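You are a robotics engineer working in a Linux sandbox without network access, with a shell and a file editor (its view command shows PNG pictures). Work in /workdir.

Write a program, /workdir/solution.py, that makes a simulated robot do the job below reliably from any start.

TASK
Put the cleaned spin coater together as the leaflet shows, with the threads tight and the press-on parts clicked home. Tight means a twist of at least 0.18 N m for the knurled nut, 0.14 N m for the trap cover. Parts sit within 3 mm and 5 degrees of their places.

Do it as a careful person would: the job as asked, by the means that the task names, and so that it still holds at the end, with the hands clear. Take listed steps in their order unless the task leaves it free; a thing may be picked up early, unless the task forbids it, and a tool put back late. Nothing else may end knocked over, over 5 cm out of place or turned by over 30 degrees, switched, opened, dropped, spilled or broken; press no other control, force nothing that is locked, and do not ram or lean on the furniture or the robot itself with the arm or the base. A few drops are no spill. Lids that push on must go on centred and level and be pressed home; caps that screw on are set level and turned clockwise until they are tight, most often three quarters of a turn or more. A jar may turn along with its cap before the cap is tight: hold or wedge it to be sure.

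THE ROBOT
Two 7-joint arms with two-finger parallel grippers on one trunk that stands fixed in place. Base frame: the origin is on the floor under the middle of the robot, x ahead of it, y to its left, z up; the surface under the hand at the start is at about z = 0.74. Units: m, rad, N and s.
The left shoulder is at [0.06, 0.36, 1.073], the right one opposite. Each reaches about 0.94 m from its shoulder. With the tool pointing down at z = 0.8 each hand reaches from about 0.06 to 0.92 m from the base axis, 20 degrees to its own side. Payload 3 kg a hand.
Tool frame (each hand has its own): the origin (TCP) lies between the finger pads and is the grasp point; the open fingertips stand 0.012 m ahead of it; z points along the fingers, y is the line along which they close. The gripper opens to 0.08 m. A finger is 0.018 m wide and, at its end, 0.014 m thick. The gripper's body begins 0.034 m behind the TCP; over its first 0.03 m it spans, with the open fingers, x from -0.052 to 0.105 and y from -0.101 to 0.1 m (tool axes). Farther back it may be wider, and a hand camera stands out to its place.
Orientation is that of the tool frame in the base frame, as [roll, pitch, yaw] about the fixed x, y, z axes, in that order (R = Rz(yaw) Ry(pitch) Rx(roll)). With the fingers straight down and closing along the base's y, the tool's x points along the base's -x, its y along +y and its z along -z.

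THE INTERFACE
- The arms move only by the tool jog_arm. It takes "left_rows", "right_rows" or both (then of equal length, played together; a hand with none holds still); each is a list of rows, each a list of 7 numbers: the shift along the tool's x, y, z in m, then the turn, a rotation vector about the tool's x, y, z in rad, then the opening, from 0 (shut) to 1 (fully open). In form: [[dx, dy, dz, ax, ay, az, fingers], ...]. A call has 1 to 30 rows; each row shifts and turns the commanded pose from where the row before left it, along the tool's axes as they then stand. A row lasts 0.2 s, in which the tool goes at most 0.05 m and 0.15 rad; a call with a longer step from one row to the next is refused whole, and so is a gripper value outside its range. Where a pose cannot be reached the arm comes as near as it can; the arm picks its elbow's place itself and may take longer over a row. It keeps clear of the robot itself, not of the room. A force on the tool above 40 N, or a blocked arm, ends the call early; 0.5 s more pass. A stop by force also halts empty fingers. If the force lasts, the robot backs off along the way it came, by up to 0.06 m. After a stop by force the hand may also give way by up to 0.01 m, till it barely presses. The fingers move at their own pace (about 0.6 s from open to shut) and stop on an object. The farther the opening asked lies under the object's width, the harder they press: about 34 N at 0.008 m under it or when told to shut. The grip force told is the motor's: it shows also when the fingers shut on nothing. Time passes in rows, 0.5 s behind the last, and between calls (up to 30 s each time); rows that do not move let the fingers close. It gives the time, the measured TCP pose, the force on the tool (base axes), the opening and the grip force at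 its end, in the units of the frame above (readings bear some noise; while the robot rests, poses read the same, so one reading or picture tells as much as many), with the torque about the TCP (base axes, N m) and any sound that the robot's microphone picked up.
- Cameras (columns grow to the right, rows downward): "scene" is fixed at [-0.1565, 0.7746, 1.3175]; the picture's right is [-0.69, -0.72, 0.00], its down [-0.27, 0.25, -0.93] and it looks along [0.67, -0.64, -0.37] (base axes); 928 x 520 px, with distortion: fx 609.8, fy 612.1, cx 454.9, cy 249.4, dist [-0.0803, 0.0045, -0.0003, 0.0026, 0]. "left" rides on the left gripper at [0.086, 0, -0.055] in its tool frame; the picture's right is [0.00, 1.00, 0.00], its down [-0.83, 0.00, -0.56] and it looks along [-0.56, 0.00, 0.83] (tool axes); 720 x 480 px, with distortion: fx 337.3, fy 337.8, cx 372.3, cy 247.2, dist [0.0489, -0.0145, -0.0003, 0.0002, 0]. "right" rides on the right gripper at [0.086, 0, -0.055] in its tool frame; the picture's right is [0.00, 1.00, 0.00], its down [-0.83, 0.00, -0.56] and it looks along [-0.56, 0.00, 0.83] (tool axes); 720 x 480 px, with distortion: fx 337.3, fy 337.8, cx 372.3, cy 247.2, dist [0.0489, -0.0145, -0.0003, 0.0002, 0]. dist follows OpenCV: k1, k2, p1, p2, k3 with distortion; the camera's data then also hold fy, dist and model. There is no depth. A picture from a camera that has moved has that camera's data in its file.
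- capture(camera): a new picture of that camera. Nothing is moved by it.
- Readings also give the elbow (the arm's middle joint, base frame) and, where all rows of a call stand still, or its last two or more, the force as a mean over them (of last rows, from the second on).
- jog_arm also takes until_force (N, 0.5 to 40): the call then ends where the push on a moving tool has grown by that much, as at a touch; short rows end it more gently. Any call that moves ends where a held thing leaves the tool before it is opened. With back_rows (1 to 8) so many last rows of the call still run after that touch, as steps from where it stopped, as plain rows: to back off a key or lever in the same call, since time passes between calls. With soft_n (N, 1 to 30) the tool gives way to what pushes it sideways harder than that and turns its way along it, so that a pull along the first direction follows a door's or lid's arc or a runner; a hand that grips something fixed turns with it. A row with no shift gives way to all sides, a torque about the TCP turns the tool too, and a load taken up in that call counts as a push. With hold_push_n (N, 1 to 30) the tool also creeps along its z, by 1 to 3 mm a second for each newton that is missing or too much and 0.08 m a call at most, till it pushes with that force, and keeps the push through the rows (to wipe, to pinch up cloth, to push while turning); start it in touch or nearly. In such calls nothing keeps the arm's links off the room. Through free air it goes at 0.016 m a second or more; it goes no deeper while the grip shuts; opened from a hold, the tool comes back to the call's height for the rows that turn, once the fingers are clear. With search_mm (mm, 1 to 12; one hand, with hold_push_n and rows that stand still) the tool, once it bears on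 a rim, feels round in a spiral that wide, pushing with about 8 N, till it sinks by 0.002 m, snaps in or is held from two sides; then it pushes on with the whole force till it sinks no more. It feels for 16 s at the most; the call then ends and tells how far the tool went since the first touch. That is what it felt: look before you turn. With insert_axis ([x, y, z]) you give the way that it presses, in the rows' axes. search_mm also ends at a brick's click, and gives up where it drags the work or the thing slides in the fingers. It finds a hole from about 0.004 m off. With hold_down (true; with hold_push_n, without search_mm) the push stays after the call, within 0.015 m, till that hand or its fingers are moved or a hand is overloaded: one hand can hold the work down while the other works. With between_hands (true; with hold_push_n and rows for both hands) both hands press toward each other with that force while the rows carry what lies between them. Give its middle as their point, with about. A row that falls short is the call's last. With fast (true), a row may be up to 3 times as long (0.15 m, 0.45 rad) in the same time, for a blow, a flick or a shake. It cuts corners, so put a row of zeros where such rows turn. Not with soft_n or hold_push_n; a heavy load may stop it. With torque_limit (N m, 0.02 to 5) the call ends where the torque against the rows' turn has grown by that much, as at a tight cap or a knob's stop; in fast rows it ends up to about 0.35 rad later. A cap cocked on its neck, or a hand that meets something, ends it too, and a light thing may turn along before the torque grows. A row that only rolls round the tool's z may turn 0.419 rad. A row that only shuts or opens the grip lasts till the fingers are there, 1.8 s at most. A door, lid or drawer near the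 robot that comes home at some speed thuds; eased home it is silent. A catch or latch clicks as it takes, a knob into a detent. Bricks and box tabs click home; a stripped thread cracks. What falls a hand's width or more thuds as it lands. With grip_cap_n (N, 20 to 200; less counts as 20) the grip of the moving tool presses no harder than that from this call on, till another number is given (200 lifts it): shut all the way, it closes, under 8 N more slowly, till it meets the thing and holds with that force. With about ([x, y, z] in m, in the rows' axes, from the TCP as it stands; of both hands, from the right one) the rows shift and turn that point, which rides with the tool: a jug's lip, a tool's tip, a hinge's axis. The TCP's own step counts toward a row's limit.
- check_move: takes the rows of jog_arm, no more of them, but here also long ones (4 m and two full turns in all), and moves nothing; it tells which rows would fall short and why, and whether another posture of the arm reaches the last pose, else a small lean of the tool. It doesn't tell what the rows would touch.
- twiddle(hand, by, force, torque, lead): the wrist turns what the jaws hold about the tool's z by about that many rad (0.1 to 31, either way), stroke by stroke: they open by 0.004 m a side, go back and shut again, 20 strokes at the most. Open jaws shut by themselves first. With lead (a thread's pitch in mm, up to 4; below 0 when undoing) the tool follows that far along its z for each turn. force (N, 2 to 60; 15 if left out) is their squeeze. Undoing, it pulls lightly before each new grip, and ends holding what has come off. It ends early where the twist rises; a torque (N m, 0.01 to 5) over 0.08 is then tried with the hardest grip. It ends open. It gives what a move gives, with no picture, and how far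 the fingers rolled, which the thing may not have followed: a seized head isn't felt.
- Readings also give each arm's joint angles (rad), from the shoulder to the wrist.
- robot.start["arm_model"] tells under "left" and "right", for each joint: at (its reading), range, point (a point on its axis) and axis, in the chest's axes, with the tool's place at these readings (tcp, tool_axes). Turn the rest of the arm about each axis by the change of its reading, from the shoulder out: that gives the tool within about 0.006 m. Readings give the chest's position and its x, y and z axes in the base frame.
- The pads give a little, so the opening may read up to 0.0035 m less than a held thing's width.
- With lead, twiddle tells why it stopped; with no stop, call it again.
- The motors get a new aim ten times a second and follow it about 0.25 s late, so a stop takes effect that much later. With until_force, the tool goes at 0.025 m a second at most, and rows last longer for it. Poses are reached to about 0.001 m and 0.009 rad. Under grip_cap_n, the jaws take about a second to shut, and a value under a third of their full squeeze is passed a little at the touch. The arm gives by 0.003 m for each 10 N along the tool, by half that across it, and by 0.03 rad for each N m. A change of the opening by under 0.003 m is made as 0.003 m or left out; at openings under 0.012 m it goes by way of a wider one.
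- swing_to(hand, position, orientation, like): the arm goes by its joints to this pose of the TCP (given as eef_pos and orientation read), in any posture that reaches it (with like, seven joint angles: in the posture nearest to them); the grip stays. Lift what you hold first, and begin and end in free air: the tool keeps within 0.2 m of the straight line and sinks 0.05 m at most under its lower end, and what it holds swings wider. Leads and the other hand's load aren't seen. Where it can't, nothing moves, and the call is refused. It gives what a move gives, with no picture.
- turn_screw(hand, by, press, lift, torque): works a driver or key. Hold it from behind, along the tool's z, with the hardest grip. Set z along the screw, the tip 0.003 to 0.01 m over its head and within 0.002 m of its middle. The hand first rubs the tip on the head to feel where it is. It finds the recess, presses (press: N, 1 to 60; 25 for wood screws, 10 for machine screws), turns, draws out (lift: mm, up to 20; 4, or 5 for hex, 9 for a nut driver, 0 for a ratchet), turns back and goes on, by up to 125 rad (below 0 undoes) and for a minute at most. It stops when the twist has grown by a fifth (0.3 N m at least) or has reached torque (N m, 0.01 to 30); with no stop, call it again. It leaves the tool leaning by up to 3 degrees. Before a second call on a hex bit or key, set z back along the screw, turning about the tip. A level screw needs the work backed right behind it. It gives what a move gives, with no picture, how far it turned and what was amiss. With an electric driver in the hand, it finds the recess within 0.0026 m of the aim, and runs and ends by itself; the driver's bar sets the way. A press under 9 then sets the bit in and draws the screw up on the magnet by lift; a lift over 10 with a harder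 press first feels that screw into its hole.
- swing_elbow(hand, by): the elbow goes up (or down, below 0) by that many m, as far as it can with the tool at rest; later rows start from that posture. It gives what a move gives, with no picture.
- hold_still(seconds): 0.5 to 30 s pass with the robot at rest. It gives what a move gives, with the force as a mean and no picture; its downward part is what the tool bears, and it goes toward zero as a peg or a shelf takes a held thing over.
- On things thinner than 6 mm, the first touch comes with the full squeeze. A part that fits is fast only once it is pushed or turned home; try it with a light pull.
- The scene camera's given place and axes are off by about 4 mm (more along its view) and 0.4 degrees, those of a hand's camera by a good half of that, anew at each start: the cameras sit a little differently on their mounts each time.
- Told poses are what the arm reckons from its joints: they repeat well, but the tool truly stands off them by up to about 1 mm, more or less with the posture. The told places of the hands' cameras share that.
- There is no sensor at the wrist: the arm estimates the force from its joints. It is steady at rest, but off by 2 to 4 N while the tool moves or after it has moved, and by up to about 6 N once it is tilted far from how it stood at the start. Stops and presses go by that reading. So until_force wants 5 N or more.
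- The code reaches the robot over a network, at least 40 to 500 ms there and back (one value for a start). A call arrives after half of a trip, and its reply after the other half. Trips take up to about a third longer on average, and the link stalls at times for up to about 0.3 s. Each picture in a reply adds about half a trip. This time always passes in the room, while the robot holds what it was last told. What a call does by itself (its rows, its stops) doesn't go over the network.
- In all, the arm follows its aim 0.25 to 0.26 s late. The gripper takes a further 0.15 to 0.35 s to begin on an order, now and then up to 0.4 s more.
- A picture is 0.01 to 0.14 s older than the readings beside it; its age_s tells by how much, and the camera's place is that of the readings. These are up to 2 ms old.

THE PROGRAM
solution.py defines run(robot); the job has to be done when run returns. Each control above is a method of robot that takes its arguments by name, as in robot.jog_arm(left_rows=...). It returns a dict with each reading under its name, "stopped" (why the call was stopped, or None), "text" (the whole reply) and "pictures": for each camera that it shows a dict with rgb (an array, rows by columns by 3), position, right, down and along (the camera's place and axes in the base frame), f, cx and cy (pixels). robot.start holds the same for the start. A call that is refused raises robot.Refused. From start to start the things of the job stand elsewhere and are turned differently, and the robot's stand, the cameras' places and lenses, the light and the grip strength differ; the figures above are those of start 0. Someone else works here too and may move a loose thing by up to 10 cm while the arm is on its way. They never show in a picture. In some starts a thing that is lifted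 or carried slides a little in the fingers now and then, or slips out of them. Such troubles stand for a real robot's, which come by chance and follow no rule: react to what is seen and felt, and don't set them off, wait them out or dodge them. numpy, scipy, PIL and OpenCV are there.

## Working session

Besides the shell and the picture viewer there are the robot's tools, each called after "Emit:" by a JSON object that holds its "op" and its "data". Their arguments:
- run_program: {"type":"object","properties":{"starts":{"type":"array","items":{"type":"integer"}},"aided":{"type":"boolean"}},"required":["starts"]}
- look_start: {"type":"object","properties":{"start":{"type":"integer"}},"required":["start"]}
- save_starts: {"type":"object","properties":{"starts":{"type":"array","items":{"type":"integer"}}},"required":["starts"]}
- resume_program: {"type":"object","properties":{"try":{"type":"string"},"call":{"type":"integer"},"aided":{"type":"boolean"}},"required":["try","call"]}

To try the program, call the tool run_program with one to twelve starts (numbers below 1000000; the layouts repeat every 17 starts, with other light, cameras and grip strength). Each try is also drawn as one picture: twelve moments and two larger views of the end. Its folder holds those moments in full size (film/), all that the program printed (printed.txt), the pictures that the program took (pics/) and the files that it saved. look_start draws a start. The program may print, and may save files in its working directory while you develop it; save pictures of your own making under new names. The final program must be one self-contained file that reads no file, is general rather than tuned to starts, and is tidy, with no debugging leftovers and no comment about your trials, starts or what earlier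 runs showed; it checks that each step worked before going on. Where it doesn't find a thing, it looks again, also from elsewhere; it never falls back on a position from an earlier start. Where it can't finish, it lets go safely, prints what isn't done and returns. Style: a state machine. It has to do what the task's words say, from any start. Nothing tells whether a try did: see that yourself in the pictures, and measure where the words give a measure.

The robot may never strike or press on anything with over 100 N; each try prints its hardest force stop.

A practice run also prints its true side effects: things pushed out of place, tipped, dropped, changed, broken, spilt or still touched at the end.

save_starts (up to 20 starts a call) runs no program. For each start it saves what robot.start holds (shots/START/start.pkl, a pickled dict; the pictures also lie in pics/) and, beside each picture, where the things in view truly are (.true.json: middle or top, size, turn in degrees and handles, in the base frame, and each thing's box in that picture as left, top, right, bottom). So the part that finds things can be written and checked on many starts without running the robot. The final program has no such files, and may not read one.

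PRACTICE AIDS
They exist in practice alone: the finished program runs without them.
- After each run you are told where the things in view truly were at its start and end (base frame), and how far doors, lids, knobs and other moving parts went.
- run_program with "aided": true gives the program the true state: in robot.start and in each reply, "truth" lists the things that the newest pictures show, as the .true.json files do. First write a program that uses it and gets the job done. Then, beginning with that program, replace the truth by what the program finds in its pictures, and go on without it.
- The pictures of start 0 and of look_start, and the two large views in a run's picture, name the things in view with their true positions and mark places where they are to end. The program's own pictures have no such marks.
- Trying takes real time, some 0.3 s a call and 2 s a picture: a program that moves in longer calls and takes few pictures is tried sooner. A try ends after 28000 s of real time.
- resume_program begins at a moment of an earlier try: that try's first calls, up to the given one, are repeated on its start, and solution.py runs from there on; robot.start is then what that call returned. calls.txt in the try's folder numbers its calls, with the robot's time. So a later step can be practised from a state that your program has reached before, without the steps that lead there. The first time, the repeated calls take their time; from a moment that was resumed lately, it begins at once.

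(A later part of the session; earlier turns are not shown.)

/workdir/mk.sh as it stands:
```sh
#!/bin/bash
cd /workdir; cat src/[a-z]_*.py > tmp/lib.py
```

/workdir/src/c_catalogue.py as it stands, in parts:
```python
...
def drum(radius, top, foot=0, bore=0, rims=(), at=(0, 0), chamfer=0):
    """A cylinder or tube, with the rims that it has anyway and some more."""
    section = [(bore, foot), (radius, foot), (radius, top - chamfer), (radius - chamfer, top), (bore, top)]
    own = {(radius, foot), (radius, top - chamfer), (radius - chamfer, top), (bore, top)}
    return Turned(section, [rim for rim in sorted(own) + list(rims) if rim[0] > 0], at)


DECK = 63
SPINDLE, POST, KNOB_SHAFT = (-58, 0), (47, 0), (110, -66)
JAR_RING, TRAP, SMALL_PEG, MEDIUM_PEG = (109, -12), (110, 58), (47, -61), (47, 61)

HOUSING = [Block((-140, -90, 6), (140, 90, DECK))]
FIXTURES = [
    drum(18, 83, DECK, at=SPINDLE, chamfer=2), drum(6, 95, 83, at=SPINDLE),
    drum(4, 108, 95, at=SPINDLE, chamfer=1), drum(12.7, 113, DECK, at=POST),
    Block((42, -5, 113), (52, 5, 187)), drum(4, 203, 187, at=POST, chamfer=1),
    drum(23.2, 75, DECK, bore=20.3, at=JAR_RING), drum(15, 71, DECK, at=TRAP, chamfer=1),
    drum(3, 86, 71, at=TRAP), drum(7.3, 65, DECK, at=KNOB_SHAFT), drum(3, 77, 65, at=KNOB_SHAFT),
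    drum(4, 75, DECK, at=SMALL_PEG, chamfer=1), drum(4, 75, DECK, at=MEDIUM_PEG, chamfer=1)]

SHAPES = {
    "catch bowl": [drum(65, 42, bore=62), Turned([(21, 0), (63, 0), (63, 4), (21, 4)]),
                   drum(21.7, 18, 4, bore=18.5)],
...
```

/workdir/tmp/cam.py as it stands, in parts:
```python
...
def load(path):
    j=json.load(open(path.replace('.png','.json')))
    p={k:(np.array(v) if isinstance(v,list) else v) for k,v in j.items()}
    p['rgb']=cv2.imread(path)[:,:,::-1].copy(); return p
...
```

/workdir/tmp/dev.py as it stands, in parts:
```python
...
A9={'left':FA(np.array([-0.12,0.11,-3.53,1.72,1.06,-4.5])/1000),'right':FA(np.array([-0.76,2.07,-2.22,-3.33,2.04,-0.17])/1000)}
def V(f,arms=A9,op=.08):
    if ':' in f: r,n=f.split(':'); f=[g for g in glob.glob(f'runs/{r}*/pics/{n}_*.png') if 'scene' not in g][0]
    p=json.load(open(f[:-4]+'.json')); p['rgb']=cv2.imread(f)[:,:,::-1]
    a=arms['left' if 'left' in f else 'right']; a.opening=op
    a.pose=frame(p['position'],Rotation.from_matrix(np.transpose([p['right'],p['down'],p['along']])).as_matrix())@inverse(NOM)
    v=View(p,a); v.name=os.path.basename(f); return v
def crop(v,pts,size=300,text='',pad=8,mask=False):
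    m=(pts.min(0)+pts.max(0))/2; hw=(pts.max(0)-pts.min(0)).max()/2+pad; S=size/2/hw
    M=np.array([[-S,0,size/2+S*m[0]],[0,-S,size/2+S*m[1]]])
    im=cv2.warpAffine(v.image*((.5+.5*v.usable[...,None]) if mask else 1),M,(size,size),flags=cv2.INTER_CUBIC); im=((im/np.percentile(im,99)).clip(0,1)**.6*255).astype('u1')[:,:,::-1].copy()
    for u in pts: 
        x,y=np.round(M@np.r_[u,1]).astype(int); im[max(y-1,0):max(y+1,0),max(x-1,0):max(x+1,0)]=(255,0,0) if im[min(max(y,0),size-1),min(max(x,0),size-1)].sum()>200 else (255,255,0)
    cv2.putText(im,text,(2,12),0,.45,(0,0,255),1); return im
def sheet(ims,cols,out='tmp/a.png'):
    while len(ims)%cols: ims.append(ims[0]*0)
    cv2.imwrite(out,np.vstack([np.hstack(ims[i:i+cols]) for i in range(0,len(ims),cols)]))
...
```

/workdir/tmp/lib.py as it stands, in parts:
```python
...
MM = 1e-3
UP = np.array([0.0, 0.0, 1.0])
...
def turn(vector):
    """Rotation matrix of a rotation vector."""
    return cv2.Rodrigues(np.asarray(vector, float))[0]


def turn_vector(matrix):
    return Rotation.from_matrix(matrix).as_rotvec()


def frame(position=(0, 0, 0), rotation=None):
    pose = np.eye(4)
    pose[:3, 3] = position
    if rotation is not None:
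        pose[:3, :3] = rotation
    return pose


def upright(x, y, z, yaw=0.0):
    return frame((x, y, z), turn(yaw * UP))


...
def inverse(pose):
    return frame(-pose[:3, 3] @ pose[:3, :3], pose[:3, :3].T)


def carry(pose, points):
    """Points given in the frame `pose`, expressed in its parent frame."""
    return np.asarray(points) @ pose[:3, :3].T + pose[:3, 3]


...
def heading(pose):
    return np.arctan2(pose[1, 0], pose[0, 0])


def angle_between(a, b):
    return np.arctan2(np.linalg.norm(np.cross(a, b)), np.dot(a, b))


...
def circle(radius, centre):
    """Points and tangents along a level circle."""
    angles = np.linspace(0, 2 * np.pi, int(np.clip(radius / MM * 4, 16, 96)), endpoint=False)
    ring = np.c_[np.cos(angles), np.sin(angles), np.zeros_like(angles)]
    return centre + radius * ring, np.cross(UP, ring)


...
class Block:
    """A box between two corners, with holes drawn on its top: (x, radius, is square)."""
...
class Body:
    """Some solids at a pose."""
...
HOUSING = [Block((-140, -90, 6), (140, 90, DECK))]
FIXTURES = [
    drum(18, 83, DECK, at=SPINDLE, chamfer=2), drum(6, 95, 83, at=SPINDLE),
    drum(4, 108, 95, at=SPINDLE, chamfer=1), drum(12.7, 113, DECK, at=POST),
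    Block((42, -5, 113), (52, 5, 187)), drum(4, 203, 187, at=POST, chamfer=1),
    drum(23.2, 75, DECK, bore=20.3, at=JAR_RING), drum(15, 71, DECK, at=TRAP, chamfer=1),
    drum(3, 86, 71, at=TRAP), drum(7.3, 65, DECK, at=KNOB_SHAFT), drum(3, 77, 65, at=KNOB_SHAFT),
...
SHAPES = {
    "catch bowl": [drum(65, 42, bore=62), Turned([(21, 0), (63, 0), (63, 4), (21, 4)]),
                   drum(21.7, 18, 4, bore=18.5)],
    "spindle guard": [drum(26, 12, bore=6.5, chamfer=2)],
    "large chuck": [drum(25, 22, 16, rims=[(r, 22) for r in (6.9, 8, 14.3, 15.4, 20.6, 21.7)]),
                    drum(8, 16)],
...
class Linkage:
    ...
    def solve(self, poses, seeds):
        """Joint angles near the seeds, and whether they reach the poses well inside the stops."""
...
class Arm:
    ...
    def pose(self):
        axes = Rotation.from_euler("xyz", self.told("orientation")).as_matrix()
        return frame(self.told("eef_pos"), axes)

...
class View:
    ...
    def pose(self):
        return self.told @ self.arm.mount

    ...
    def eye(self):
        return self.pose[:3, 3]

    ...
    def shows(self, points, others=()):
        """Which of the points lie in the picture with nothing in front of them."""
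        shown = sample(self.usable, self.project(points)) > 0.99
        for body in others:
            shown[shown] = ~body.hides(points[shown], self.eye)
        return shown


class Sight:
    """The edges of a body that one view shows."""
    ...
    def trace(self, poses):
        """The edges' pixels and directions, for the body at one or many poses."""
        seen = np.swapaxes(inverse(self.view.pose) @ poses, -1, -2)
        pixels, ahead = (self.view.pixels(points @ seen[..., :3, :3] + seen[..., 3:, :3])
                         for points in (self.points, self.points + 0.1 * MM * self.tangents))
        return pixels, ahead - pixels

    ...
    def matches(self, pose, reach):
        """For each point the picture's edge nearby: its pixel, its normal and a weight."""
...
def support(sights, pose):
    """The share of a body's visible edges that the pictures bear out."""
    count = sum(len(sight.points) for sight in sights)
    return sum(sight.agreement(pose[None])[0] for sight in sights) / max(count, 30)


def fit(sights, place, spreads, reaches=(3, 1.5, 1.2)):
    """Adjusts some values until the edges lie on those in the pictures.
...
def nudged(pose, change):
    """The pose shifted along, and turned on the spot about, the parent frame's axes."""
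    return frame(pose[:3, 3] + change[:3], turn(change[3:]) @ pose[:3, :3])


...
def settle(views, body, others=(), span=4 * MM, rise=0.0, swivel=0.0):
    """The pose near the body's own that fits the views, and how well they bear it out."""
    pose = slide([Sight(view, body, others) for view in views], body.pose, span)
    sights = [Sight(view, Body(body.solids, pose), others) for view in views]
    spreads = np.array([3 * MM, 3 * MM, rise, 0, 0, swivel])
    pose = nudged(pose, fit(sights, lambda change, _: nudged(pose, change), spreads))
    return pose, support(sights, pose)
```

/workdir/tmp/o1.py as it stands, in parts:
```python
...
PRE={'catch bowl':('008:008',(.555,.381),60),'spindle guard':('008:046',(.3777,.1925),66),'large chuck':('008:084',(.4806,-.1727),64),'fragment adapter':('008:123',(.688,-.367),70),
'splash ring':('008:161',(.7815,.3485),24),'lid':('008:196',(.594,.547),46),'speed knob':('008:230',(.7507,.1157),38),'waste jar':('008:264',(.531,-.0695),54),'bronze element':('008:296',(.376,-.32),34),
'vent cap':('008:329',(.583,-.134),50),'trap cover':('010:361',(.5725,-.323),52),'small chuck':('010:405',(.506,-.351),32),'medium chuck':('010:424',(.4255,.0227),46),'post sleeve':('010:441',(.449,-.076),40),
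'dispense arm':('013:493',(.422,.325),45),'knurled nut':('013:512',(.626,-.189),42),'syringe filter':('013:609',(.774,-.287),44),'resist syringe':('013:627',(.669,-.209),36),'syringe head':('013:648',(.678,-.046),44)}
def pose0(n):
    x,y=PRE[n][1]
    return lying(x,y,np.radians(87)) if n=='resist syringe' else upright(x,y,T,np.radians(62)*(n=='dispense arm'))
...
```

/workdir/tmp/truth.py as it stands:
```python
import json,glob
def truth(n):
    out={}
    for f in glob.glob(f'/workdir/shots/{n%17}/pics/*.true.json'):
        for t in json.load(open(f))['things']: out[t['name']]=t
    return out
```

View /workdir/tmp/a.png

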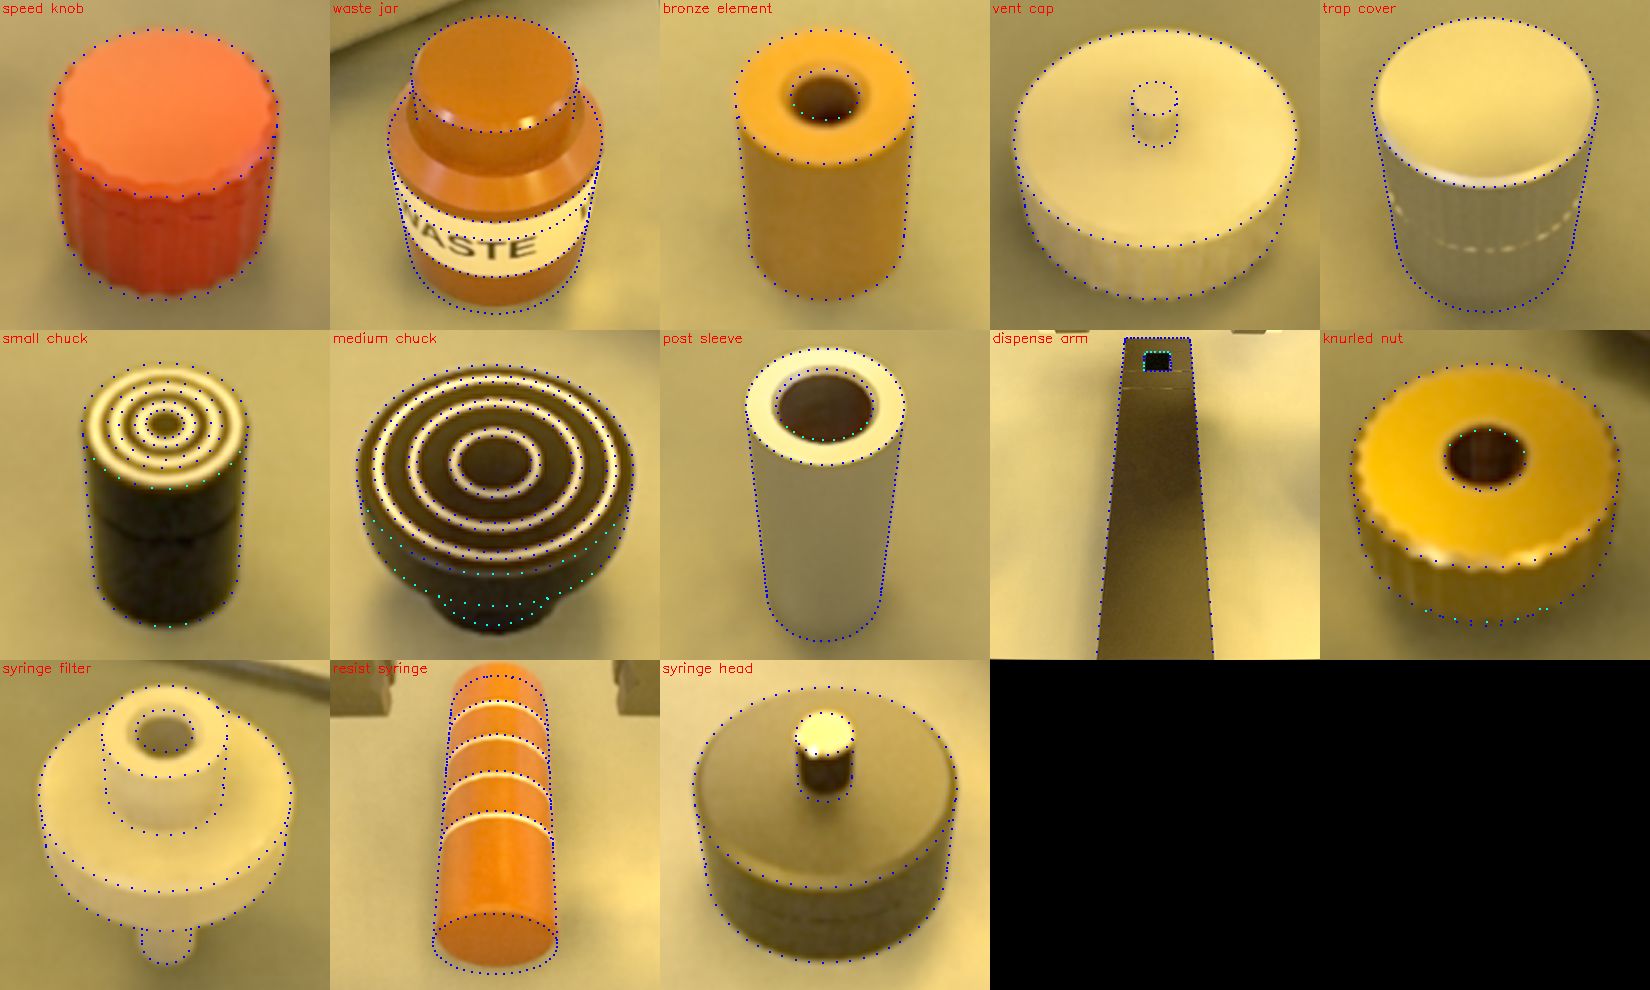

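```bash
cd /workdir
cat > tmp/o2.py <<'EOF'
from dev import *
a=np.radians(-87.2); B=upright(0,0,T,a); B[:2,3]=np.array([.5762,.2016])+.058*B[:2,0]
vs=[V('005:%03d'%i) for i in (3,6,8,11,13,18,21,23,25,28,31,34)]
H=Body(HOUSING,B)
p,s=settle(vs,Body(FIXTURES,B),[H],swivel=.02); print(p[:3,3],np.degrees(heading(p)),s)
for v in vs:
    S=Sight(v,Body(FIXTURES,p),[H]); print(v.name,carry(inverse(p),v.eye)*1e3,len(S.points),'%.2f'%support([S],p))
ims=[]
for i in (2,6):
    v=vs[i]; S=Sight(v,Body(FIXTURES+HOUSING,p)); ims.append(crop(v,S.trace(p)[0],800,v.name,mask=True))
sheet(ims,2)
EOF
python3 tmp/o2.py
```

```text
[0.58 0.14 0.74] -87.275980477828 0.642943776771281
003_left.png [ -4.28 -87.41 317.98] 1240 0.66
006_left.png [ 59.7  -64.77 317.48] 1064 0.71
008_left.png [ 87.32  -2.52 318.19] 764 0.55
011_left.png [-65.33 -57.57 317.48] 1225 0.69
013_left.png [-87.94   6.09 317.78] 1203 0.65
018_left.png [ -84.35 -162.77  198.4 ] 578 0.62
021_left.png [ -85.33 -177.37  128.81] 566 0.60
023_left.png [  61.9  -234.75  178.29] 1052 0.66
025_left.png [  72.55 -214.91  138.82] 898 0.60
028_left.png [  43.41 -185.14  208.5 ] 1168 0.63
031_left.png [ 38.94 -81.64 292.79] 1224 0.67
034_left.png [ 44.38  19.95 353.72] 1224 0.61
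```

View /workdir/tmp/a.png

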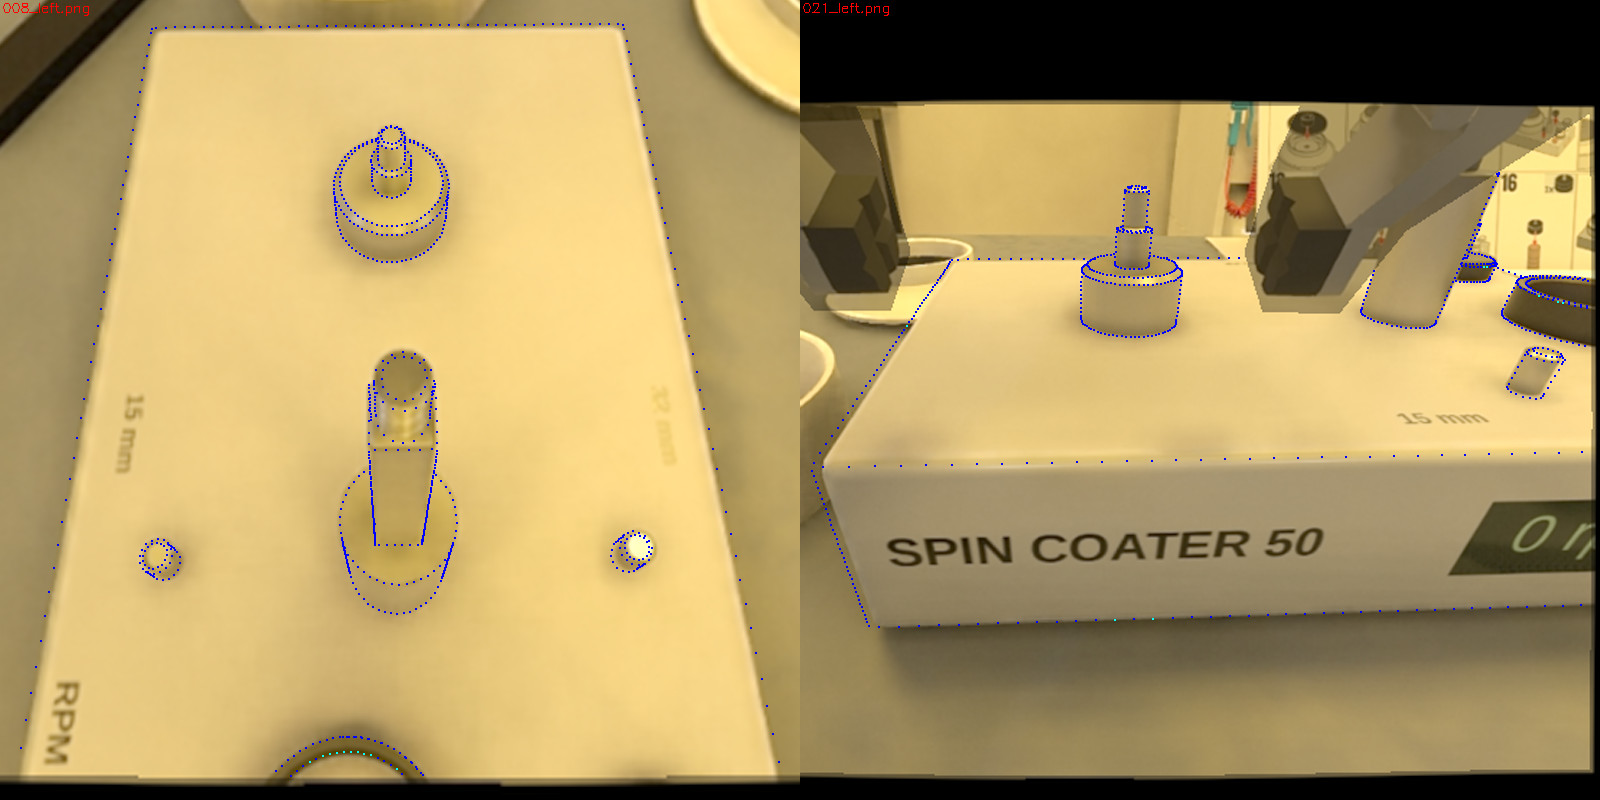

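```bash
cd /workdir && cat >> tmp/dev.py <<'EOF'
def rimfit(vb,r,h,at=(0,0),reach=1.5,free='rh'):
    """vb: list of (view, body, others). refit one rim (mm)."""
    p=np.array([r,h,*at],float); idx=['rhxy'.index(c) for c in free]
    for it in range(4):
        A=[];b=[];w=[];n=0
        for v,body,oth in vb:
            S=Sight.__new__(Sight); S.view=v
            P0,Tn=circle(r*MM,np.array([*at,h])*MM); sh=v.shows(carry(body.pose,P0),[body,*oth])
            if sh.sum()<4: continue
            rad=np.cross(Tn,UP)[sh]; S.tangents=Tn[sh]; mk=lambda q:(rad*q[0]+np.array([q[2],q[3],q[1]]))*MM
            S.points=mk(p); d=np.linalg.norm(carry(body.pose,S.points[0])-v.eye); f,nn,ww=S.matches(body.pose,max(1.2,round(reach*(1 if it<2 else .6)*MM*337/d*4)/4))
            m=((S.trace(body.pose)[0]-f)*nn).sum(1); J=[]
            for i in idx:
                q=p.copy(); q[i]+=.05; S.points=mk(q); J.append((((S.trace(body.pose)[0]-f)*nn).sum(1)-m)/.05)
            A.append(np.transpose(J)); b.append(m); w.append(ww)
        if not A: return None
        A=np.vstack(A); b=np.concatenate(b); w0=np.concatenate(w); st=np.zeros(len(idx))
        for _ in range(8):
            W=w0**2/(1+((b+A@st)/.5)**2); st=-np.linalg.solve(A.T*W@A+.3*np.eye(len(idx)),A.T*W@b)
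        p[idx]+=st
    res=b+A@st
    return p,len(b),w0.mean(),np.sqrt((res**2*w0).sum()/w0.sum()),(w0*(abs(res)<.5)).mean()
def rimlist(s):
    if not hasattr(s,'section'): return []
    q=(s.rims[0]-s.origin)/MM; return sorted(set(zip(np.hypot(q[:,0],q[:,1]).round(2),q[:,2].round(2))))
def calib(vs,body,others,arm,spreads=(3e-3,3e-3,0,0,0,.02,3e-3,3e-3,4e-3,5e-3,5e-3,5e-3),reaches=(4,2,1.2)):
    for it in range(2):
        S=[Sight(v,body,others) for v in vs]; p=body.pose
        def place(x,s): 
            return s.view.pose@inverse(frame(x[6:9],turn(x[9:])))@inverse(s.view.pose)@nudged(p,x[:6])
        x=fit(S,place,np.array(spreads),reaches); arm.mount=arm.mount@frame(x[6:9],turn(x[9:])); body=Body(body.solids,nudged(p,x[:6]))
    return body,np.r_[arm.mount[:3,3],turn_vector(arm.mount[:3,:3])]*1e3
EOF
cat > tmp/o3.py <<'EOF'
from dev import *
a=np.radians(-87.276); B=upright(0,0,T,a); B[:2,3]=np.array([.5762,.2016])+.058*B[:2,0]
vs=[V('005:%03d'%i) for i in (3,6,8,11,13,18,21,23,25,28,31,34)]
H=Body(HOUSING,B); arm=A9['left']
print(np.r_[arm.mount[:3,3],turn_vector(arm.mount[:3,:3])]*1e3)
for sub in ([0,1,2,3,4],[5,6,7,8,9,10,11],range(12)):
    arm.mount=np.eye(4); b,x=calib([vs[i] for i in sub],Body(FIXTURES,B),[H],arm); print(x,b.pose[:3,3]*1e3,np.degrees(heading(b.pose)))
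H=Body(HOUSING,b.pose)
for s in FIXTURES:
    for r,h in rimlist(s):
        o=rimfit([(v,b,[H]) for v in vs],r,h,s.origin[:2]/MM,free='rhxy')
        if o: print((float(r),float(h)),s.origin[:2]/MM,'->',o[0],'n=%d w=%.2f rms=%.2f in=%.2f'%o[1:])
EOF
python3 tmp/o3.py
```

```text
[-0.12  0.11 -3.53  1.72  1.06 -4.5 ]
[-0.   -0.25 -2.84  1.52 -0.06 -1.82] [578.56 143.75 740.  ] -87.45295625636238
[ 0.65 -0.34 -3.56  2.28  1.58 -4.46] [578.05 144.48 740.  ] -87.24880009091662
[-0.31 -0.26 -3.11  1.11  2.14 -5.06] [578.56 143.69 740.  ] -87.205814866602
(16.0, 83.0) [-58.   0.] -> [ 16.    82.97 -58.02   0.01] n=697 w=0.76 rms=0.30 in=0.71
(18.0, 63.0) [-58.   0.] -> [ 17.92  63.09 -57.96  -0.08] n=412 w=0.76 rms=0.30 in=0.71
(18.0, 81.0) [-58.   0.] -> [ 18.04  80.96 -58.06   0.01] n=718 w=0.71 rms=0.34 in=0.63
(6.0, 83.0) [-58.   0.] -> [  5.81  82.94 -57.96  -0.08] n=155 w=0.69 rms=0.30 in=0.63
(6.0, 95.0) [-58.   0.] -> [  6.03  94.69 -58.03   0.  ] n=228 w=0.62 rms=0.34 in=0.54
(3.0, 108.0) [-58.   0.] -> [  2.9  107.87 -58.01  -0.05] n=166 w=0.63 rms=0.39 in=0.53
(4.0, 95.0) [-58.   0.] -> [  3.99  95.8  -57.57  -0.9 ] n=106 w=0.53 rms=0.53 in=0.37
(4.0, 107.0) [-58.   0.] -> [  4.01 106.76 -57.96   0.22] n=151 w=0.56 rms=0.56 in=0.39
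(12.7, 63.0) [47.  0.] -> [13.   63.13 46.94 -0.05] n=287 w=0.73 rms=0.31 in=0.66
(12.7, 113.0) [47.  0.] -> [ 12.63 113.08  46.87  -0.21] n=427 w=0.65 rms=0.44 in=0.48
(3.0, 203.0) [47.  0.] -> [  3.   203.52  46.92  -0.15] n=128 w=0.66 rms=0.62 in=0.50
(4.0, 187.0) [47.  0.] -> [  3.82 186.95  46.9   -0.16] n=70 w=0.48 rms=0.61 in=0.30
(4.0, 202.0) [47.  0.] -> [  4.07 202.22  46.99  -0.18] n=121 w=0.54 rms=0.54 in=0.35
(20.3, 75.0) [109. -12.] -> [ 20.37  73.76 109.76 -12.23] n=794 w=0.68 rms=0.42 in=0.54
(23.2, 63.0) [109. -12.] -> [ 23.89  62.95 109.87 -12.03] n=442 w=0.87 rms=0.29 in=0.80
(23.2, 75.0) [109. -12.] -> [ 23.01  74.98 109.24 -11.16] n=904 w=0.75 rms=0.53 in=0.50
(14.0, 71.0) [110.  58.] -> [ 14.    71.24 110.36  58.18] n=507 w=0.77 rms=0.55 in=0.47
(15.0, 63.0) [110.  58.] -> [ 14.37  63.3  109.94  57.69] n=271 w=0.90 rms=0.27 in=0.84
(15.0, 70.0) [110.  58.] -> [ 14.47  71.01 109.98  57.75] n=490 w=0.64 rms=0.39 in=0.54
(3.0, 71.0) [110.  58.] -> [  2.9   72.03 110.04  57.87] n=83 w=0.65 rms=0.27 in=0.62
(3.0, 86.0) [110.  58.] -> [  2.11  85.63 110.29  57.96] n=149 w=0.55 rms=0.38 in=0.45
(7.3, 63.0) [110. -66.] -> [  7.06  63.1  109.87 -65.67] n=135 w=0.69 rms=0.45 in=0.52
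(7.3, 65.0) [110. -66.] -> [  6.63  64.89 109.89 -66.02] n=208 w=0.61 rms=0.47 in=0.45
(3.0, 65.0) [110. -66.] -> [  2.88  65.29 109.76 -66.1 ] n=74 w=0.71 rms=0.30 in=0.65
(3.0, 77.0) [110. -66.] -> [  2.36  76.8  110.41 -66.09] n=128 w=0.47 rms=0.51 in=0.33
(3.0, 75.0) [ 47. -61.] -> [  2.92  74.93  46.86 -60.  ] n=192 w=0.67 rms=0.35 in=0.59
(4.0, 63.0) [ 47. -61.] -> [  3.92  63.08  46.94 -59.99] n=106 w=0.79 rms=0.33 in=0.71
(4.0, 74.0) [ 47. -61.] -> [  3.59  74.27  46.82 -60.82] n=180 w=0.59 rms=0.62 in=0.34
(3.0, 75.0) [47. 61.] -> [ 2.94 74.85 46.88 61.81] n=92 w=0.76 rms=0.32 in=0.68
(4.0, 63.0) [47. 61.] -> [ 4.   63.35 46.9  61.86] n=49 w=0.79 rms=0.22 in=0.76
(4.0, 74.0) [47. 61.] -> [ 3.79 75.97 46.96 60.27] n=95 w=0.49 rms=0.56 in=0.28
```

```bash
cd /workdir && python3 - <<'EOF'
import re
s=open('src/c_catalogue.py').read()
s=s.replace('(109, -12), (110, 58), (47, -61), (47, 61)','(110, -12), (110, 58), (47, -60), (47, 62)')
old=s[s.index('FIXTURES = ['):s.index('SHAPES = {')]
new='''FIXTURES = [
    drum(18, 83, DECK, at=SPINDLE, chamfer=2), drum(5.9, 95, 83, at=SPINDLE),
    drum(4, 108, 95, at=SPINDLE, chamfer=1), drum(12.9, 113, DECK, at=POST),
    Block((42, -5, 113), (52, 5, 187)), drum(4, 203.5, 187, at=POST, chamfer=1),
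    drum(24, 75, DECK, bore=21, at=JAR_RING), drum(14.4, 71.3, DECK, at=TRAP),
    drum(2.9, 85.6, 72, at=TRAP, chamfer=0.8), drum(7, 65, DECK, at=KNOB_SHAFT),
    drum(2.9, 77, 65, at=KNOB_SHAFT, chamfer=0.8),
    drum(4, 75, DECK, at=SMALL_PEG, chamfer=1), drum(4, 75, DECK, at=MEDIUM_PEG, chamfer=1)]

'''
s=s.replace(old,new); open('src/c_catalogue.py','w').write(s)
EOF
./mk.sh; python3 tmp/o3.py | awk 'NR<5 || /110|47\. +-?6/' ; cat > tmp/o4.py <<'EOF'
from dev import *
a=np.radians(-87.2); B=upright(.57856,.14369,T,a)
vs=[V('005:%03d'%i) for i in (6,23,28,31,34)]
A9['left'].mount=np.eye(4); b,x=calib([V('005:%03d'%i) for i in (3,6,8,11,13,18,21,23,25,28,31,34)],Body(FIXTURES,B),[Body(HOUSING,B)],A9['left'])
ims=[]
for v in vs[1:4]:
    S=Sight(v,Body(FIXTURES[6:11],b.pose),[Body(FIXTURES[:6],b.pose)]); ims.append(crop(v,S.trace(b.pose)[0],560,v.name))
sheet(ims,3)
EOF
python3 tmp/o4.py
```

```text
[-0.12  0.11 -3.53  1.72  1.06 -4.5 ]
[ 0.   -0.14 -3.21  1.37  0.01 -2.34] [578.55 143.76 740.  ] -87.43592009711163
[ 0.77 -0.65 -3.6   0.38  1.21 -4.74] [578.16 144.53 740.  ] -87.27017689591487
[-0.16 -0.46 -3.31  0.16  1.43 -5.14] [578.53 143.69 740.  ] -87.24418619889818
(21.0, 75.0) [110. -12.] -> [ 21.61  74.84 110.64 -11.86] n=818 w=0.64 rms=0.63 in=0.34
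(24.0, 63.0) [110. -12.] -> [ 23.9   63.12 109.93 -12.01] n=456 w=0.87 rms=0.24 in=0.85
(24.0, 75.0) [110. -12.] -> [ 23.93  75.08 109.9  -12.08] n=939 w=0.76 rms=0.35 in=0.68
(14.4, 63.0) [110.  58.] -> [ 14.37  63.4  109.97  57.83] n=261 w=0.89 rms=0.25 in=0.87
(14.4, 71.3) [110.  58.] -> [ 14.48  71.32 109.98  57.78] n=526 w=0.65 rms=0.45 in=0.50
(2.1, 85.6) [110.  58.] -> [  2.11  85.77 110.36  58.02] n=144 w=0.58 rms=0.40 in=0.45
(2.9, 72.0) [110.  58.] -> [  2.92  72.18 110.1   57.99] n=93 w=0.62 rms=0.26 in=0.60
(2.9, 84.8) [110.  58.] -> [  2.14  85.81 110.34  58.  ] n=138 w=0.58 rms=0.36 in=0.47
(7.0, 63.0) [110. -66.] -> [  7.14  63.2  109.95 -65.68] n=121 w=0.70 rms=0.42 in=0.54
(7.0, 65.0) [110. -66.] -> [  6.65  64.89 109.97 -66.02] n=202 w=0.61 rms=0.47 in=0.44
(2.1, 77.0) [110. -66.] -> [  1.89  77.02 109.89 -66.  ] n=128 w=0.55 rms=0.33 in=0.47
(2.9, 65.0) [110. -66.] -> [  2.88  65.33 109.83 -66.06] n=80 w=0.70 rms=0.31 in=0.65
(2.9, 76.2) [110. -66.] -> [  3.09  76.1  110.   -65.92] n=123 w=0.43 rms=0.42 in=0.31
(3.0, 75.0) [ 47. -60.] -> [  2.92  75.    46.95 -59.99] n=192 w=0.67 rms=0.31 in=0.62
(4.0, 63.0) [ 47. -60.] -> [  3.93  63.15  47.   -60.  ] n=106 w=0.79 rms=0.30 in=0.73
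(4.0, 74.0) [ 47. -60.] -> [  4.07  74.05  47.02 -60.01] n=180 w=0.54 rms=0.42 in=0.41
(3.0, 75.0) [47. 62.] -> [ 2.93 74.94 46.9  61.89] n=92 w=0.76 rms=0.31 in=0.68
(4.0, 63.0) [47. 62.] -> [ 4.01 63.47 46.9  61.92] n=51 w=0.78 rms=0.23 in=0.74
(4.0, 74.0) [47. 62.] -> [ 2.94 74.87 46.88 61.91] n=97 w=0.74 rms=0.35 in=0.65
```

View /workdir/tmp/a.png

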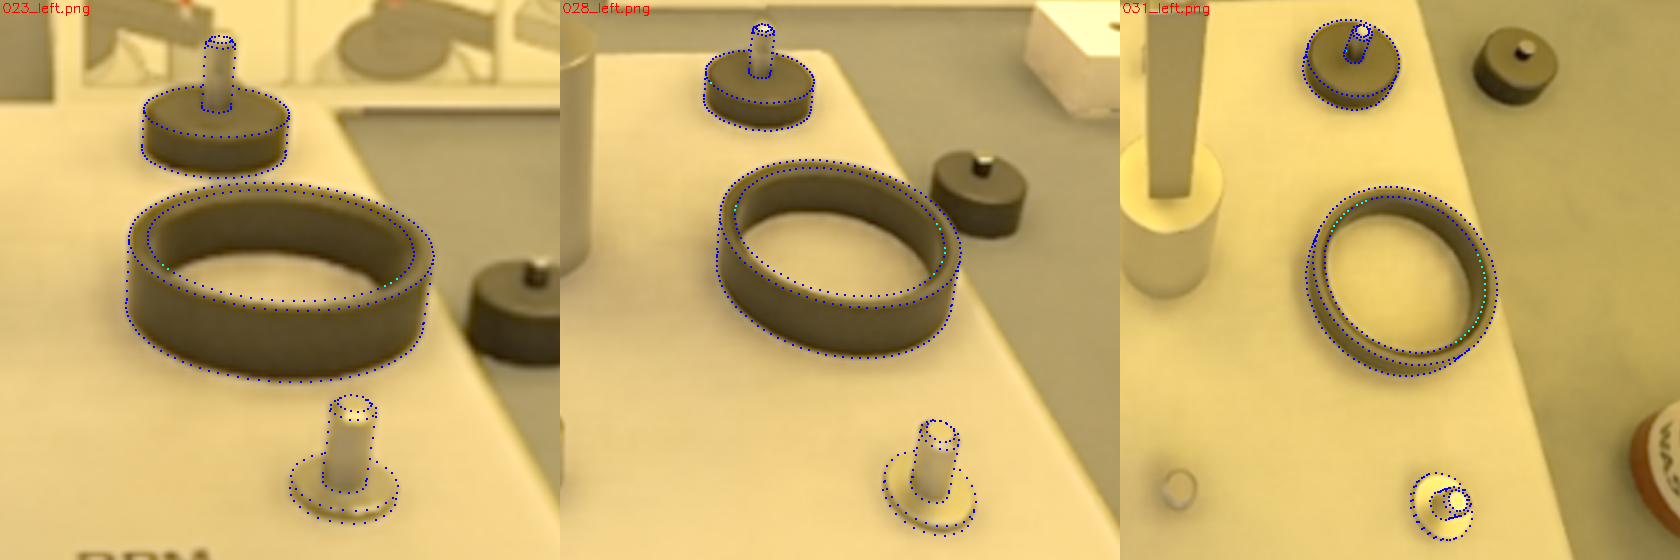

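```bash
cd /workdir && cat > tmp/o5.py <<'EOF'
from dev import *
from o1 import PRE,pose0
import sys
A9['left'].mount=frame(np.array([-.16,-.3,-3.35])*MM,turn(np.array([.8,1.2,-4.6])*MM))
fs=[f for r in ('006','008','010','013','009','011','012') for f in sorted(glob.glob(f'runs/{r}_start9/pics/*.png')) if 'scene' not in f]
seen={}; meta=[]
for f in fs:
    p=json.load(open(f[:-4]+'.json')); k=tuple(np.round(p['position'],3))+tuple(np.round(p['right'],2))
    if k in seen: continue
    seen[k]=1; meta.append((f,np.array(p['position']),np.array(p['along'])))
print(len(meta))
for n in (sys.argv[1:] or PRE):
    n=[k for k in PRE if n in k][0]
    p0=pose0(n); b=Body(SHAPES[n],p0); vs=[]
    for f,pos,al in meta:
        d=p0[:3,3]-pos
        if np.linalg.norm(d)<.27 and angle_between(d,al)<.8:
            v=V(f); v.usable[:150]*=(f.split('/')[1][:3]+':'+v.name[:3]==PRE[n][0]); v.field*=v.usable[...,None]
            if f.split('/')[1][:3]+':'+v.name[:3]==PRE[n][0]: v=V(f,op=PRE[n][2]*MM)
            if len(Sight(v,b).points)<40: continue
            p,s=settle([v],b,span=2*MM)
            if s>.45 and np.linalg.norm(p[:3,3]-p0[:3,3])<.003: vs.append(v)
    p,s=settle(vs,b,span=2*MM,swivel=.02*('arm' in n or 'resist' in n)); b=Body(b.solids,p)
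    print('==',n,len(vs),'views',(p[:3,3]*1e3),'%.2f'%s,'elev',sorted(int(np.degrees(angle_between(v.eye-p[:3,3],UP))) for v in vs))
    for so in b.solids:
        for r,h in rimlist(so):
            o=rimfit([(v,b,[]) for v in vs],r,h,reach=1.2)
            if o: print('  ',(float(r),float(h)),'->',o[0][:2],'n=%d w=%.2f rms=%.2f in=%.2f'%o[1:])
EOF
python3 tmp/o5.py
```

```text
170
== catch bowl 3 views [555.59 381.51 740.  ] 0.76 elev [35, 37, 49]
   (62.0, 42.0) -> [62.44 42.1 ] n=184 w=0.79 rms=0.75 in=0.48
   (65.0, 0.0) -> [65.13  1.25] n=41 w=0.83 rms=0.49 in=0.54
   (65.0, 42.0) -> [65.03 42.02] n=179 w=0.89 rms=0.63 in=0.52
   (18.5, 18.0) -> [18.5  18.09] n=222 w=0.91 rms=0.41 in=0.70
   (21.7, 4.0) -> [21.88  4.17] n=120 w=0.54 rms=0.51 in=0.37
   (21.7, 18.0) -> [21.8 18.1] n=258 w=0.78 rms=0.44 in=0.58
== spindle guard 4 views [377.56 192.66 740.  ] 0.83 elev [36, 38, 51, 60]
   (6.5, 12.0) -> [ 6.51 11.98] n=104 w=0.93 rms=0.32 in=0.82
   (24.0, 12.0) -> [24.01 11.99] n=364 w=0.78 rms=0.46 in=0.63
   (26.0, 0.0) -> [26.03 -0.04] n=172 w=0.81 rms=0.32 in=0.71
   (26.0, 10.0) -> [26.02  9.94] n=309 w=0.88 rms=0.36 in=0.75
== large chuck 4 views [ 481.01 -172.38  740.  ] 0.76 elev [33, 36, 43, 47]
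   (6.9, 22.0) -> [ 7.23 22.3 ] n=108 w=0.92 rms=0.74 in=0.39
   (8.0, 22.0) -> [ 7.63 22.03] n=128 w=0.92 rms=0.69 in=0.37
   (14.3, 22.0) -> [14.7 22.3] n=228 w=0.91 rms=0.69 in=0.44
   (15.4, 22.0) -> [15.11 21.94] n=244 w=0.92 rms=0.72 in=0.41
   (20.6, 22.0) -> [20.92 22.34] n=328 w=0.90 rms=0.69 in=0.45
   (21.7, 22.0) -> [21.52 22.03] n=344 w=0.90 rms=0.78 in=0.37
   (25.0, 16.0) -> [25.16 15.23] n=172 w=0.66 rms=0.78 in=0.32
   (25.0, 22.0) -> [25.19 21.88] n=384 w=0.66 rms=0.88 in=0.30
== fragment adapter 4 views [ 687.79 -366.55  740.  ] 0.58 elev [34, 37, 50, 54]
   (2.5, 10.0) -> [ 2.86 10.9 ] n=64 w=0.84 rms=0.51 in=0.51
   (5.0, 10.0) -> [4.94 9.54] n=80 w=0.72 rms=0.89 in=0.37
   (7.0, 10.0) -> [ 5.89 10.88] n=112 w=0.91 rms=0.54 in=0.56
   (29.0, 0.0) -> [28.53  0.3 ] n=166 w=0.38 rms=0.75 in=0.19
   (29.0, 10.0) -> [28.78  9.85] n=384 w=0.73 rms=0.75 in=0.33
== splash ring 3 views [781.4  349.11 740.  ] 0.62 elev [30, 35, 45]
   (42.0, 38.5) -> [42.   38.09] n=259 w=0.73 rms=0.54 in=0.57
   (45.5, 25.0) -> [45.65 26.31] n=106 w=0.56 rms=0.81 in=0.38
   (45.5, 38.5) -> [45.56 39.15] n=261 w=0.63 rms=0.53 in=0.48
   (67.0, 6.0) -> [66.99  7.37] n=40 w=0.86 rms=0.69 in=0.54
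   (67.0, 9.0) -> [67.19  9.89] n=147 w=0.73 rms=0.40 in=0.58
== lid 2 views [594.11 547.45 740.  ] 0.57 elev [34, 35]
   (8.0, 9.5) -> [7.03 8.79] n=15 w=0.30 rms=0.76 in=0.18
   (47.0, 6.0) -> [46.76  6.06] n=62 w=0.74 rms=0.36 in=0.63
   (47.0, 9.5) -> [46.86  9.4 ] n=192 w=0.76 rms=0.37 in=0.67
   (8.0, 27.0) -> [ 7.98 26.17] n=64 w=0.78 rms=0.41 in=0.67
   (15.0, 9.5) -> [14.99 10.32] n=58 w=0.55 rms=0.34 in=0.49
   (15.0, 27.0) -> [14.98 26.36] n=120 w=0.50 rms=0.35 in=0.43
== speed knob 3 views [750.97 115.96 740.  ] 0.60 elev [36, 38, 50]
   (11.6, 0.0) -> [11.95  0.73] n=69 w=0.62 rms=0.63 in=0.34
   (11.6, 18.0) -> [11.69 17.34] n=138 w=0.72 rms=0.81 in=0.42
== waste jar 9 views [530.36 -70.2  740.  ] 0.56 elev [25, 30, 33, 41, 43, 44, 46, 53, 56]
   (14.0, 50.0) -> [13.89 49.83] n=378 w=0.60 rms=0.66 in=0.34
   (20.0, 0.0) -> [18.81 -0.28] n=306 w=0.47 rms=0.72 in=0.22
   (20.0, 15.5) -> [19.84 15.35] n=310 w=0.76 rms=0.64 in=0.43
   (20.0, 28.5) -> [20.01 27.8 ] n=305 w=0.48 rms=0.68 in=0.24
   (20.0, 34.0) -> [19.97 33.83] n=438 w=0.64 rms=0.73 in=0.31
== bronze element 3 views [ 376.06 -319.36  740.  ] 0.62 elev [34, 35, 47]
   (3.4, 24.0) -> [ 3.47 23.29] n=48 w=0.82 rms=0.95 in=0.45
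   (9.0, 0.0) -> [9.11 0.25] n=57 w=0.63 rms=0.64 in=0.39
   (9.0, 24.0) -> [ 9.09 24.35] n=108 w=0.73 rms=0.75 in=0.43
== vent cap 9 views [ 583.64 -134.03  740.  ] 0.59 elev [25, 34, 35, 36, 37, 39, 47, 50, 55]
   (18.0, 0.0) -> [18.01  0.61] n=217 w=0.50 rms=0.85 in=0.23
   (18.0, 12.0) -> [17.99 12.16] n=544 w=0.77 rms=0.79 in=0.38
   (2.8, 12.0) -> [ 3.04 13.43] n=65 w=0.67 rms=0.74 in=0.33
   (2.8, 18.0) -> [ 2.87 17.89] n=128 w=0.43 rms=0.79 in=0.18
== trap cover 5 views [ 572.06 -322.97  740.  ] 0.54 elev [30, 32, 32, 41, 42]
   (18.5, 0.0) -> [18.45  1.01] n=175 w=0.35 rms=0.45 in=0.27
   (18.5, 42.0) -> [18.49 42.03] n=370 w=0.76 rms=0.87 in=0.45
== small chuck 4 views [ 505.78 -350.98  740.  ] 0.68 elev [33, 35, 47, 59]
   (1.7, 22.0) -> [ 1.71 22.19] n=64 w=0.68 rms=0.65 in=0.36
   (2.7, 22.0) -> [ 2.71 22.02] n=64 w=0.71 rms=0.65 in=0.45
   (4.2, 22.0) -> [ 3.97 22.  ] n=64 w=0.74 rms=0.65 in=0.42
   (5.2, 22.0) -> [ 5.   21.89] n=80 w=0.78 rms=0.60 in=0.45
   (7.5, 0.0) -> [7.71 0.43] n=58 w=0.76 rms=0.56 in=0.46
   (7.5, 22.0) -> [ 6.78 22.13] n=120 w=0.80 rms=0.61 in=0.38
== medium chuck 7 views [425.28  22.7  740.  ] 0.75 elev [34, 36, 36, 47, 51, 54, 60]
   (4.2, 22.0) -> [ 4.28 22.21] n=100 w=0.86 rms=0.49 in=0.61
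   (5.2, 22.0) -> [ 5.26 22.21] n=126 w=0.87 rms=0.48 in=0.62
   (9.0, 22.0) -> [ 9.06 22.19] n=231 w=0.86 rms=0.47 in=0.64
   (10.0, 22.0) -> [10.05 22.21] n=256 w=0.87 rms=0.49 in=0.62
   (13.0, 22.0) -> [13.05 22.19] n=331 w=0.86 rms=0.46 in=0.63
   (14.0, 22.0) -> [14.04 22.22] n=353 w=0.87 rms=0.49 in=0.64
   (16.0, 16.0) -> [15.93 15.08] n=201 w=0.55 rms=0.49 in=0.40
   (16.0, 22.0) -> [15.95 21.82] n=399 w=0.69 rms=0.58 in=0.42
   (8.0, 0.0) -> [9.42 0.08] n=103 w=0.72 rms=0.39 in=0.61
== post sleeve 10 views [449.29 -75.36 740.  ] 0.68 elev [28, 28, 30, 31, 36, 37, 39, 39, 40, 46]
   (7.7, 58.0) -> [ 7.55 57.  ] n=225 w=0.83 rms=0.79 in=0.48
   (12.5, 0.0) -> [12.59 -0.1 ] n=155 w=0.55 rms=0.51 in=0.39
   (12.5, 58.0) -> [12.53 58.04] n=371 w=0.83 rms=0.73 in=0.49
== dispense arm 6 views [422.11 325.14 740.  ] 0.64 elev [21, 30, 38, 45, 57, 57]
== knurled nut 11 views [ 626.01 -188.83  740.  ] 0.52 elev [34, 35, 37, 37, 42, 46, 49, 49, 49, 52, 57]
   (4.0, 16.0) -> [ 4.12 16.72] n=160 w=0.85 rms=0.72 in=0.49
   (13.3, 7.0) -> [13.49  7.59] n=280 w=0.43 rms=0.77 in=0.20
   (13.3, 16.0) -> [13.38 15.99] n=550 w=0.64 rms=0.86 in=0.27
   (4.0, 7.0) -> [3.59 6.69] n=4 w=0.39 rms=0.01 in=0.39
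   (9.0, 0.0) -> [8.99 0.85] n=130 w=0.43 rms=0.74 in=0.21
== syringe filter 7 views [ 774.43 -286.48  740.  ] 0.58 elev [31, 32, 33, 33, 42, 58, 60]
   (3.5, 0.0) -> [4.28 1.51] n=57 w=0.70 rms=0.62 in=0.49
   (15.0, 26.0) -> [15.23 26.89] n=196 w=0.64 rms=0.58 in=0.45
   (15.0, 34.0) -> [15.2 34. ] n=321 w=0.72 rms=0.62 in=0.45
   (3.2, 44.0) -> [ 3.34 42.96] n=96 w=0.73 rms=0.49 in=0.53
   (7.0, 34.0) -> [ 7.68 35.78] n=100 w=0.54 rms=0.79 in=0.34
   (7.0, 44.0) -> [ 7.08 44.17] n=168 w=0.72 rms=0.57 in=0.49
== resist syringe 4 views [ 670.48 -173.54  751.  ] 0.47 elev [47, 50, 51, 52]
   (11.0, 14.0) -> [10.94 12.65] n=92 w=0.19 rms=0.54 in=0.14
   (11.0, 22.0) -> [11.03 21.97] n=92 w=0.70 rms=0.33 in=0.61
   (11.0, 32.0) -> [11.03 32.04] n=86 w=0.72 rms=0.38 in=0.57
   (11.0, 42.0) -> [11.03 42.05] n=76 w=0.75 rms=0.39 in=0.61
   (11.0, 52.0) -> [10.82 51.8 ] n=69 w=0.76 rms=0.33 in=0.63
   (11.0, 74.0) -> [11.46 72.45] n=132 w=0.39 rms=0.87 in=0.21
== syringe head 7 views [678.18 -46.66 740.  ] 0.59 elev [30, 35, 36, 38, 49, 56, 61]
   (14.5, 0.0) -> [14.4  0.8] n=208 w=0.72 rms=0.65 in=0.37
   (14.5, 14.5) -> [14.46 14.8 ] n=373 w=0.68 rms=0.82 in=0.37
   (3.0, 14.5) -> [ 2.78 15.79] n=63 w=0.69 rms=0.71 in=0.39
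   (3.0, 22.0) -> [ 3.03 22.35] n=96 w=0.70 rms=0.82 in=0.36
```

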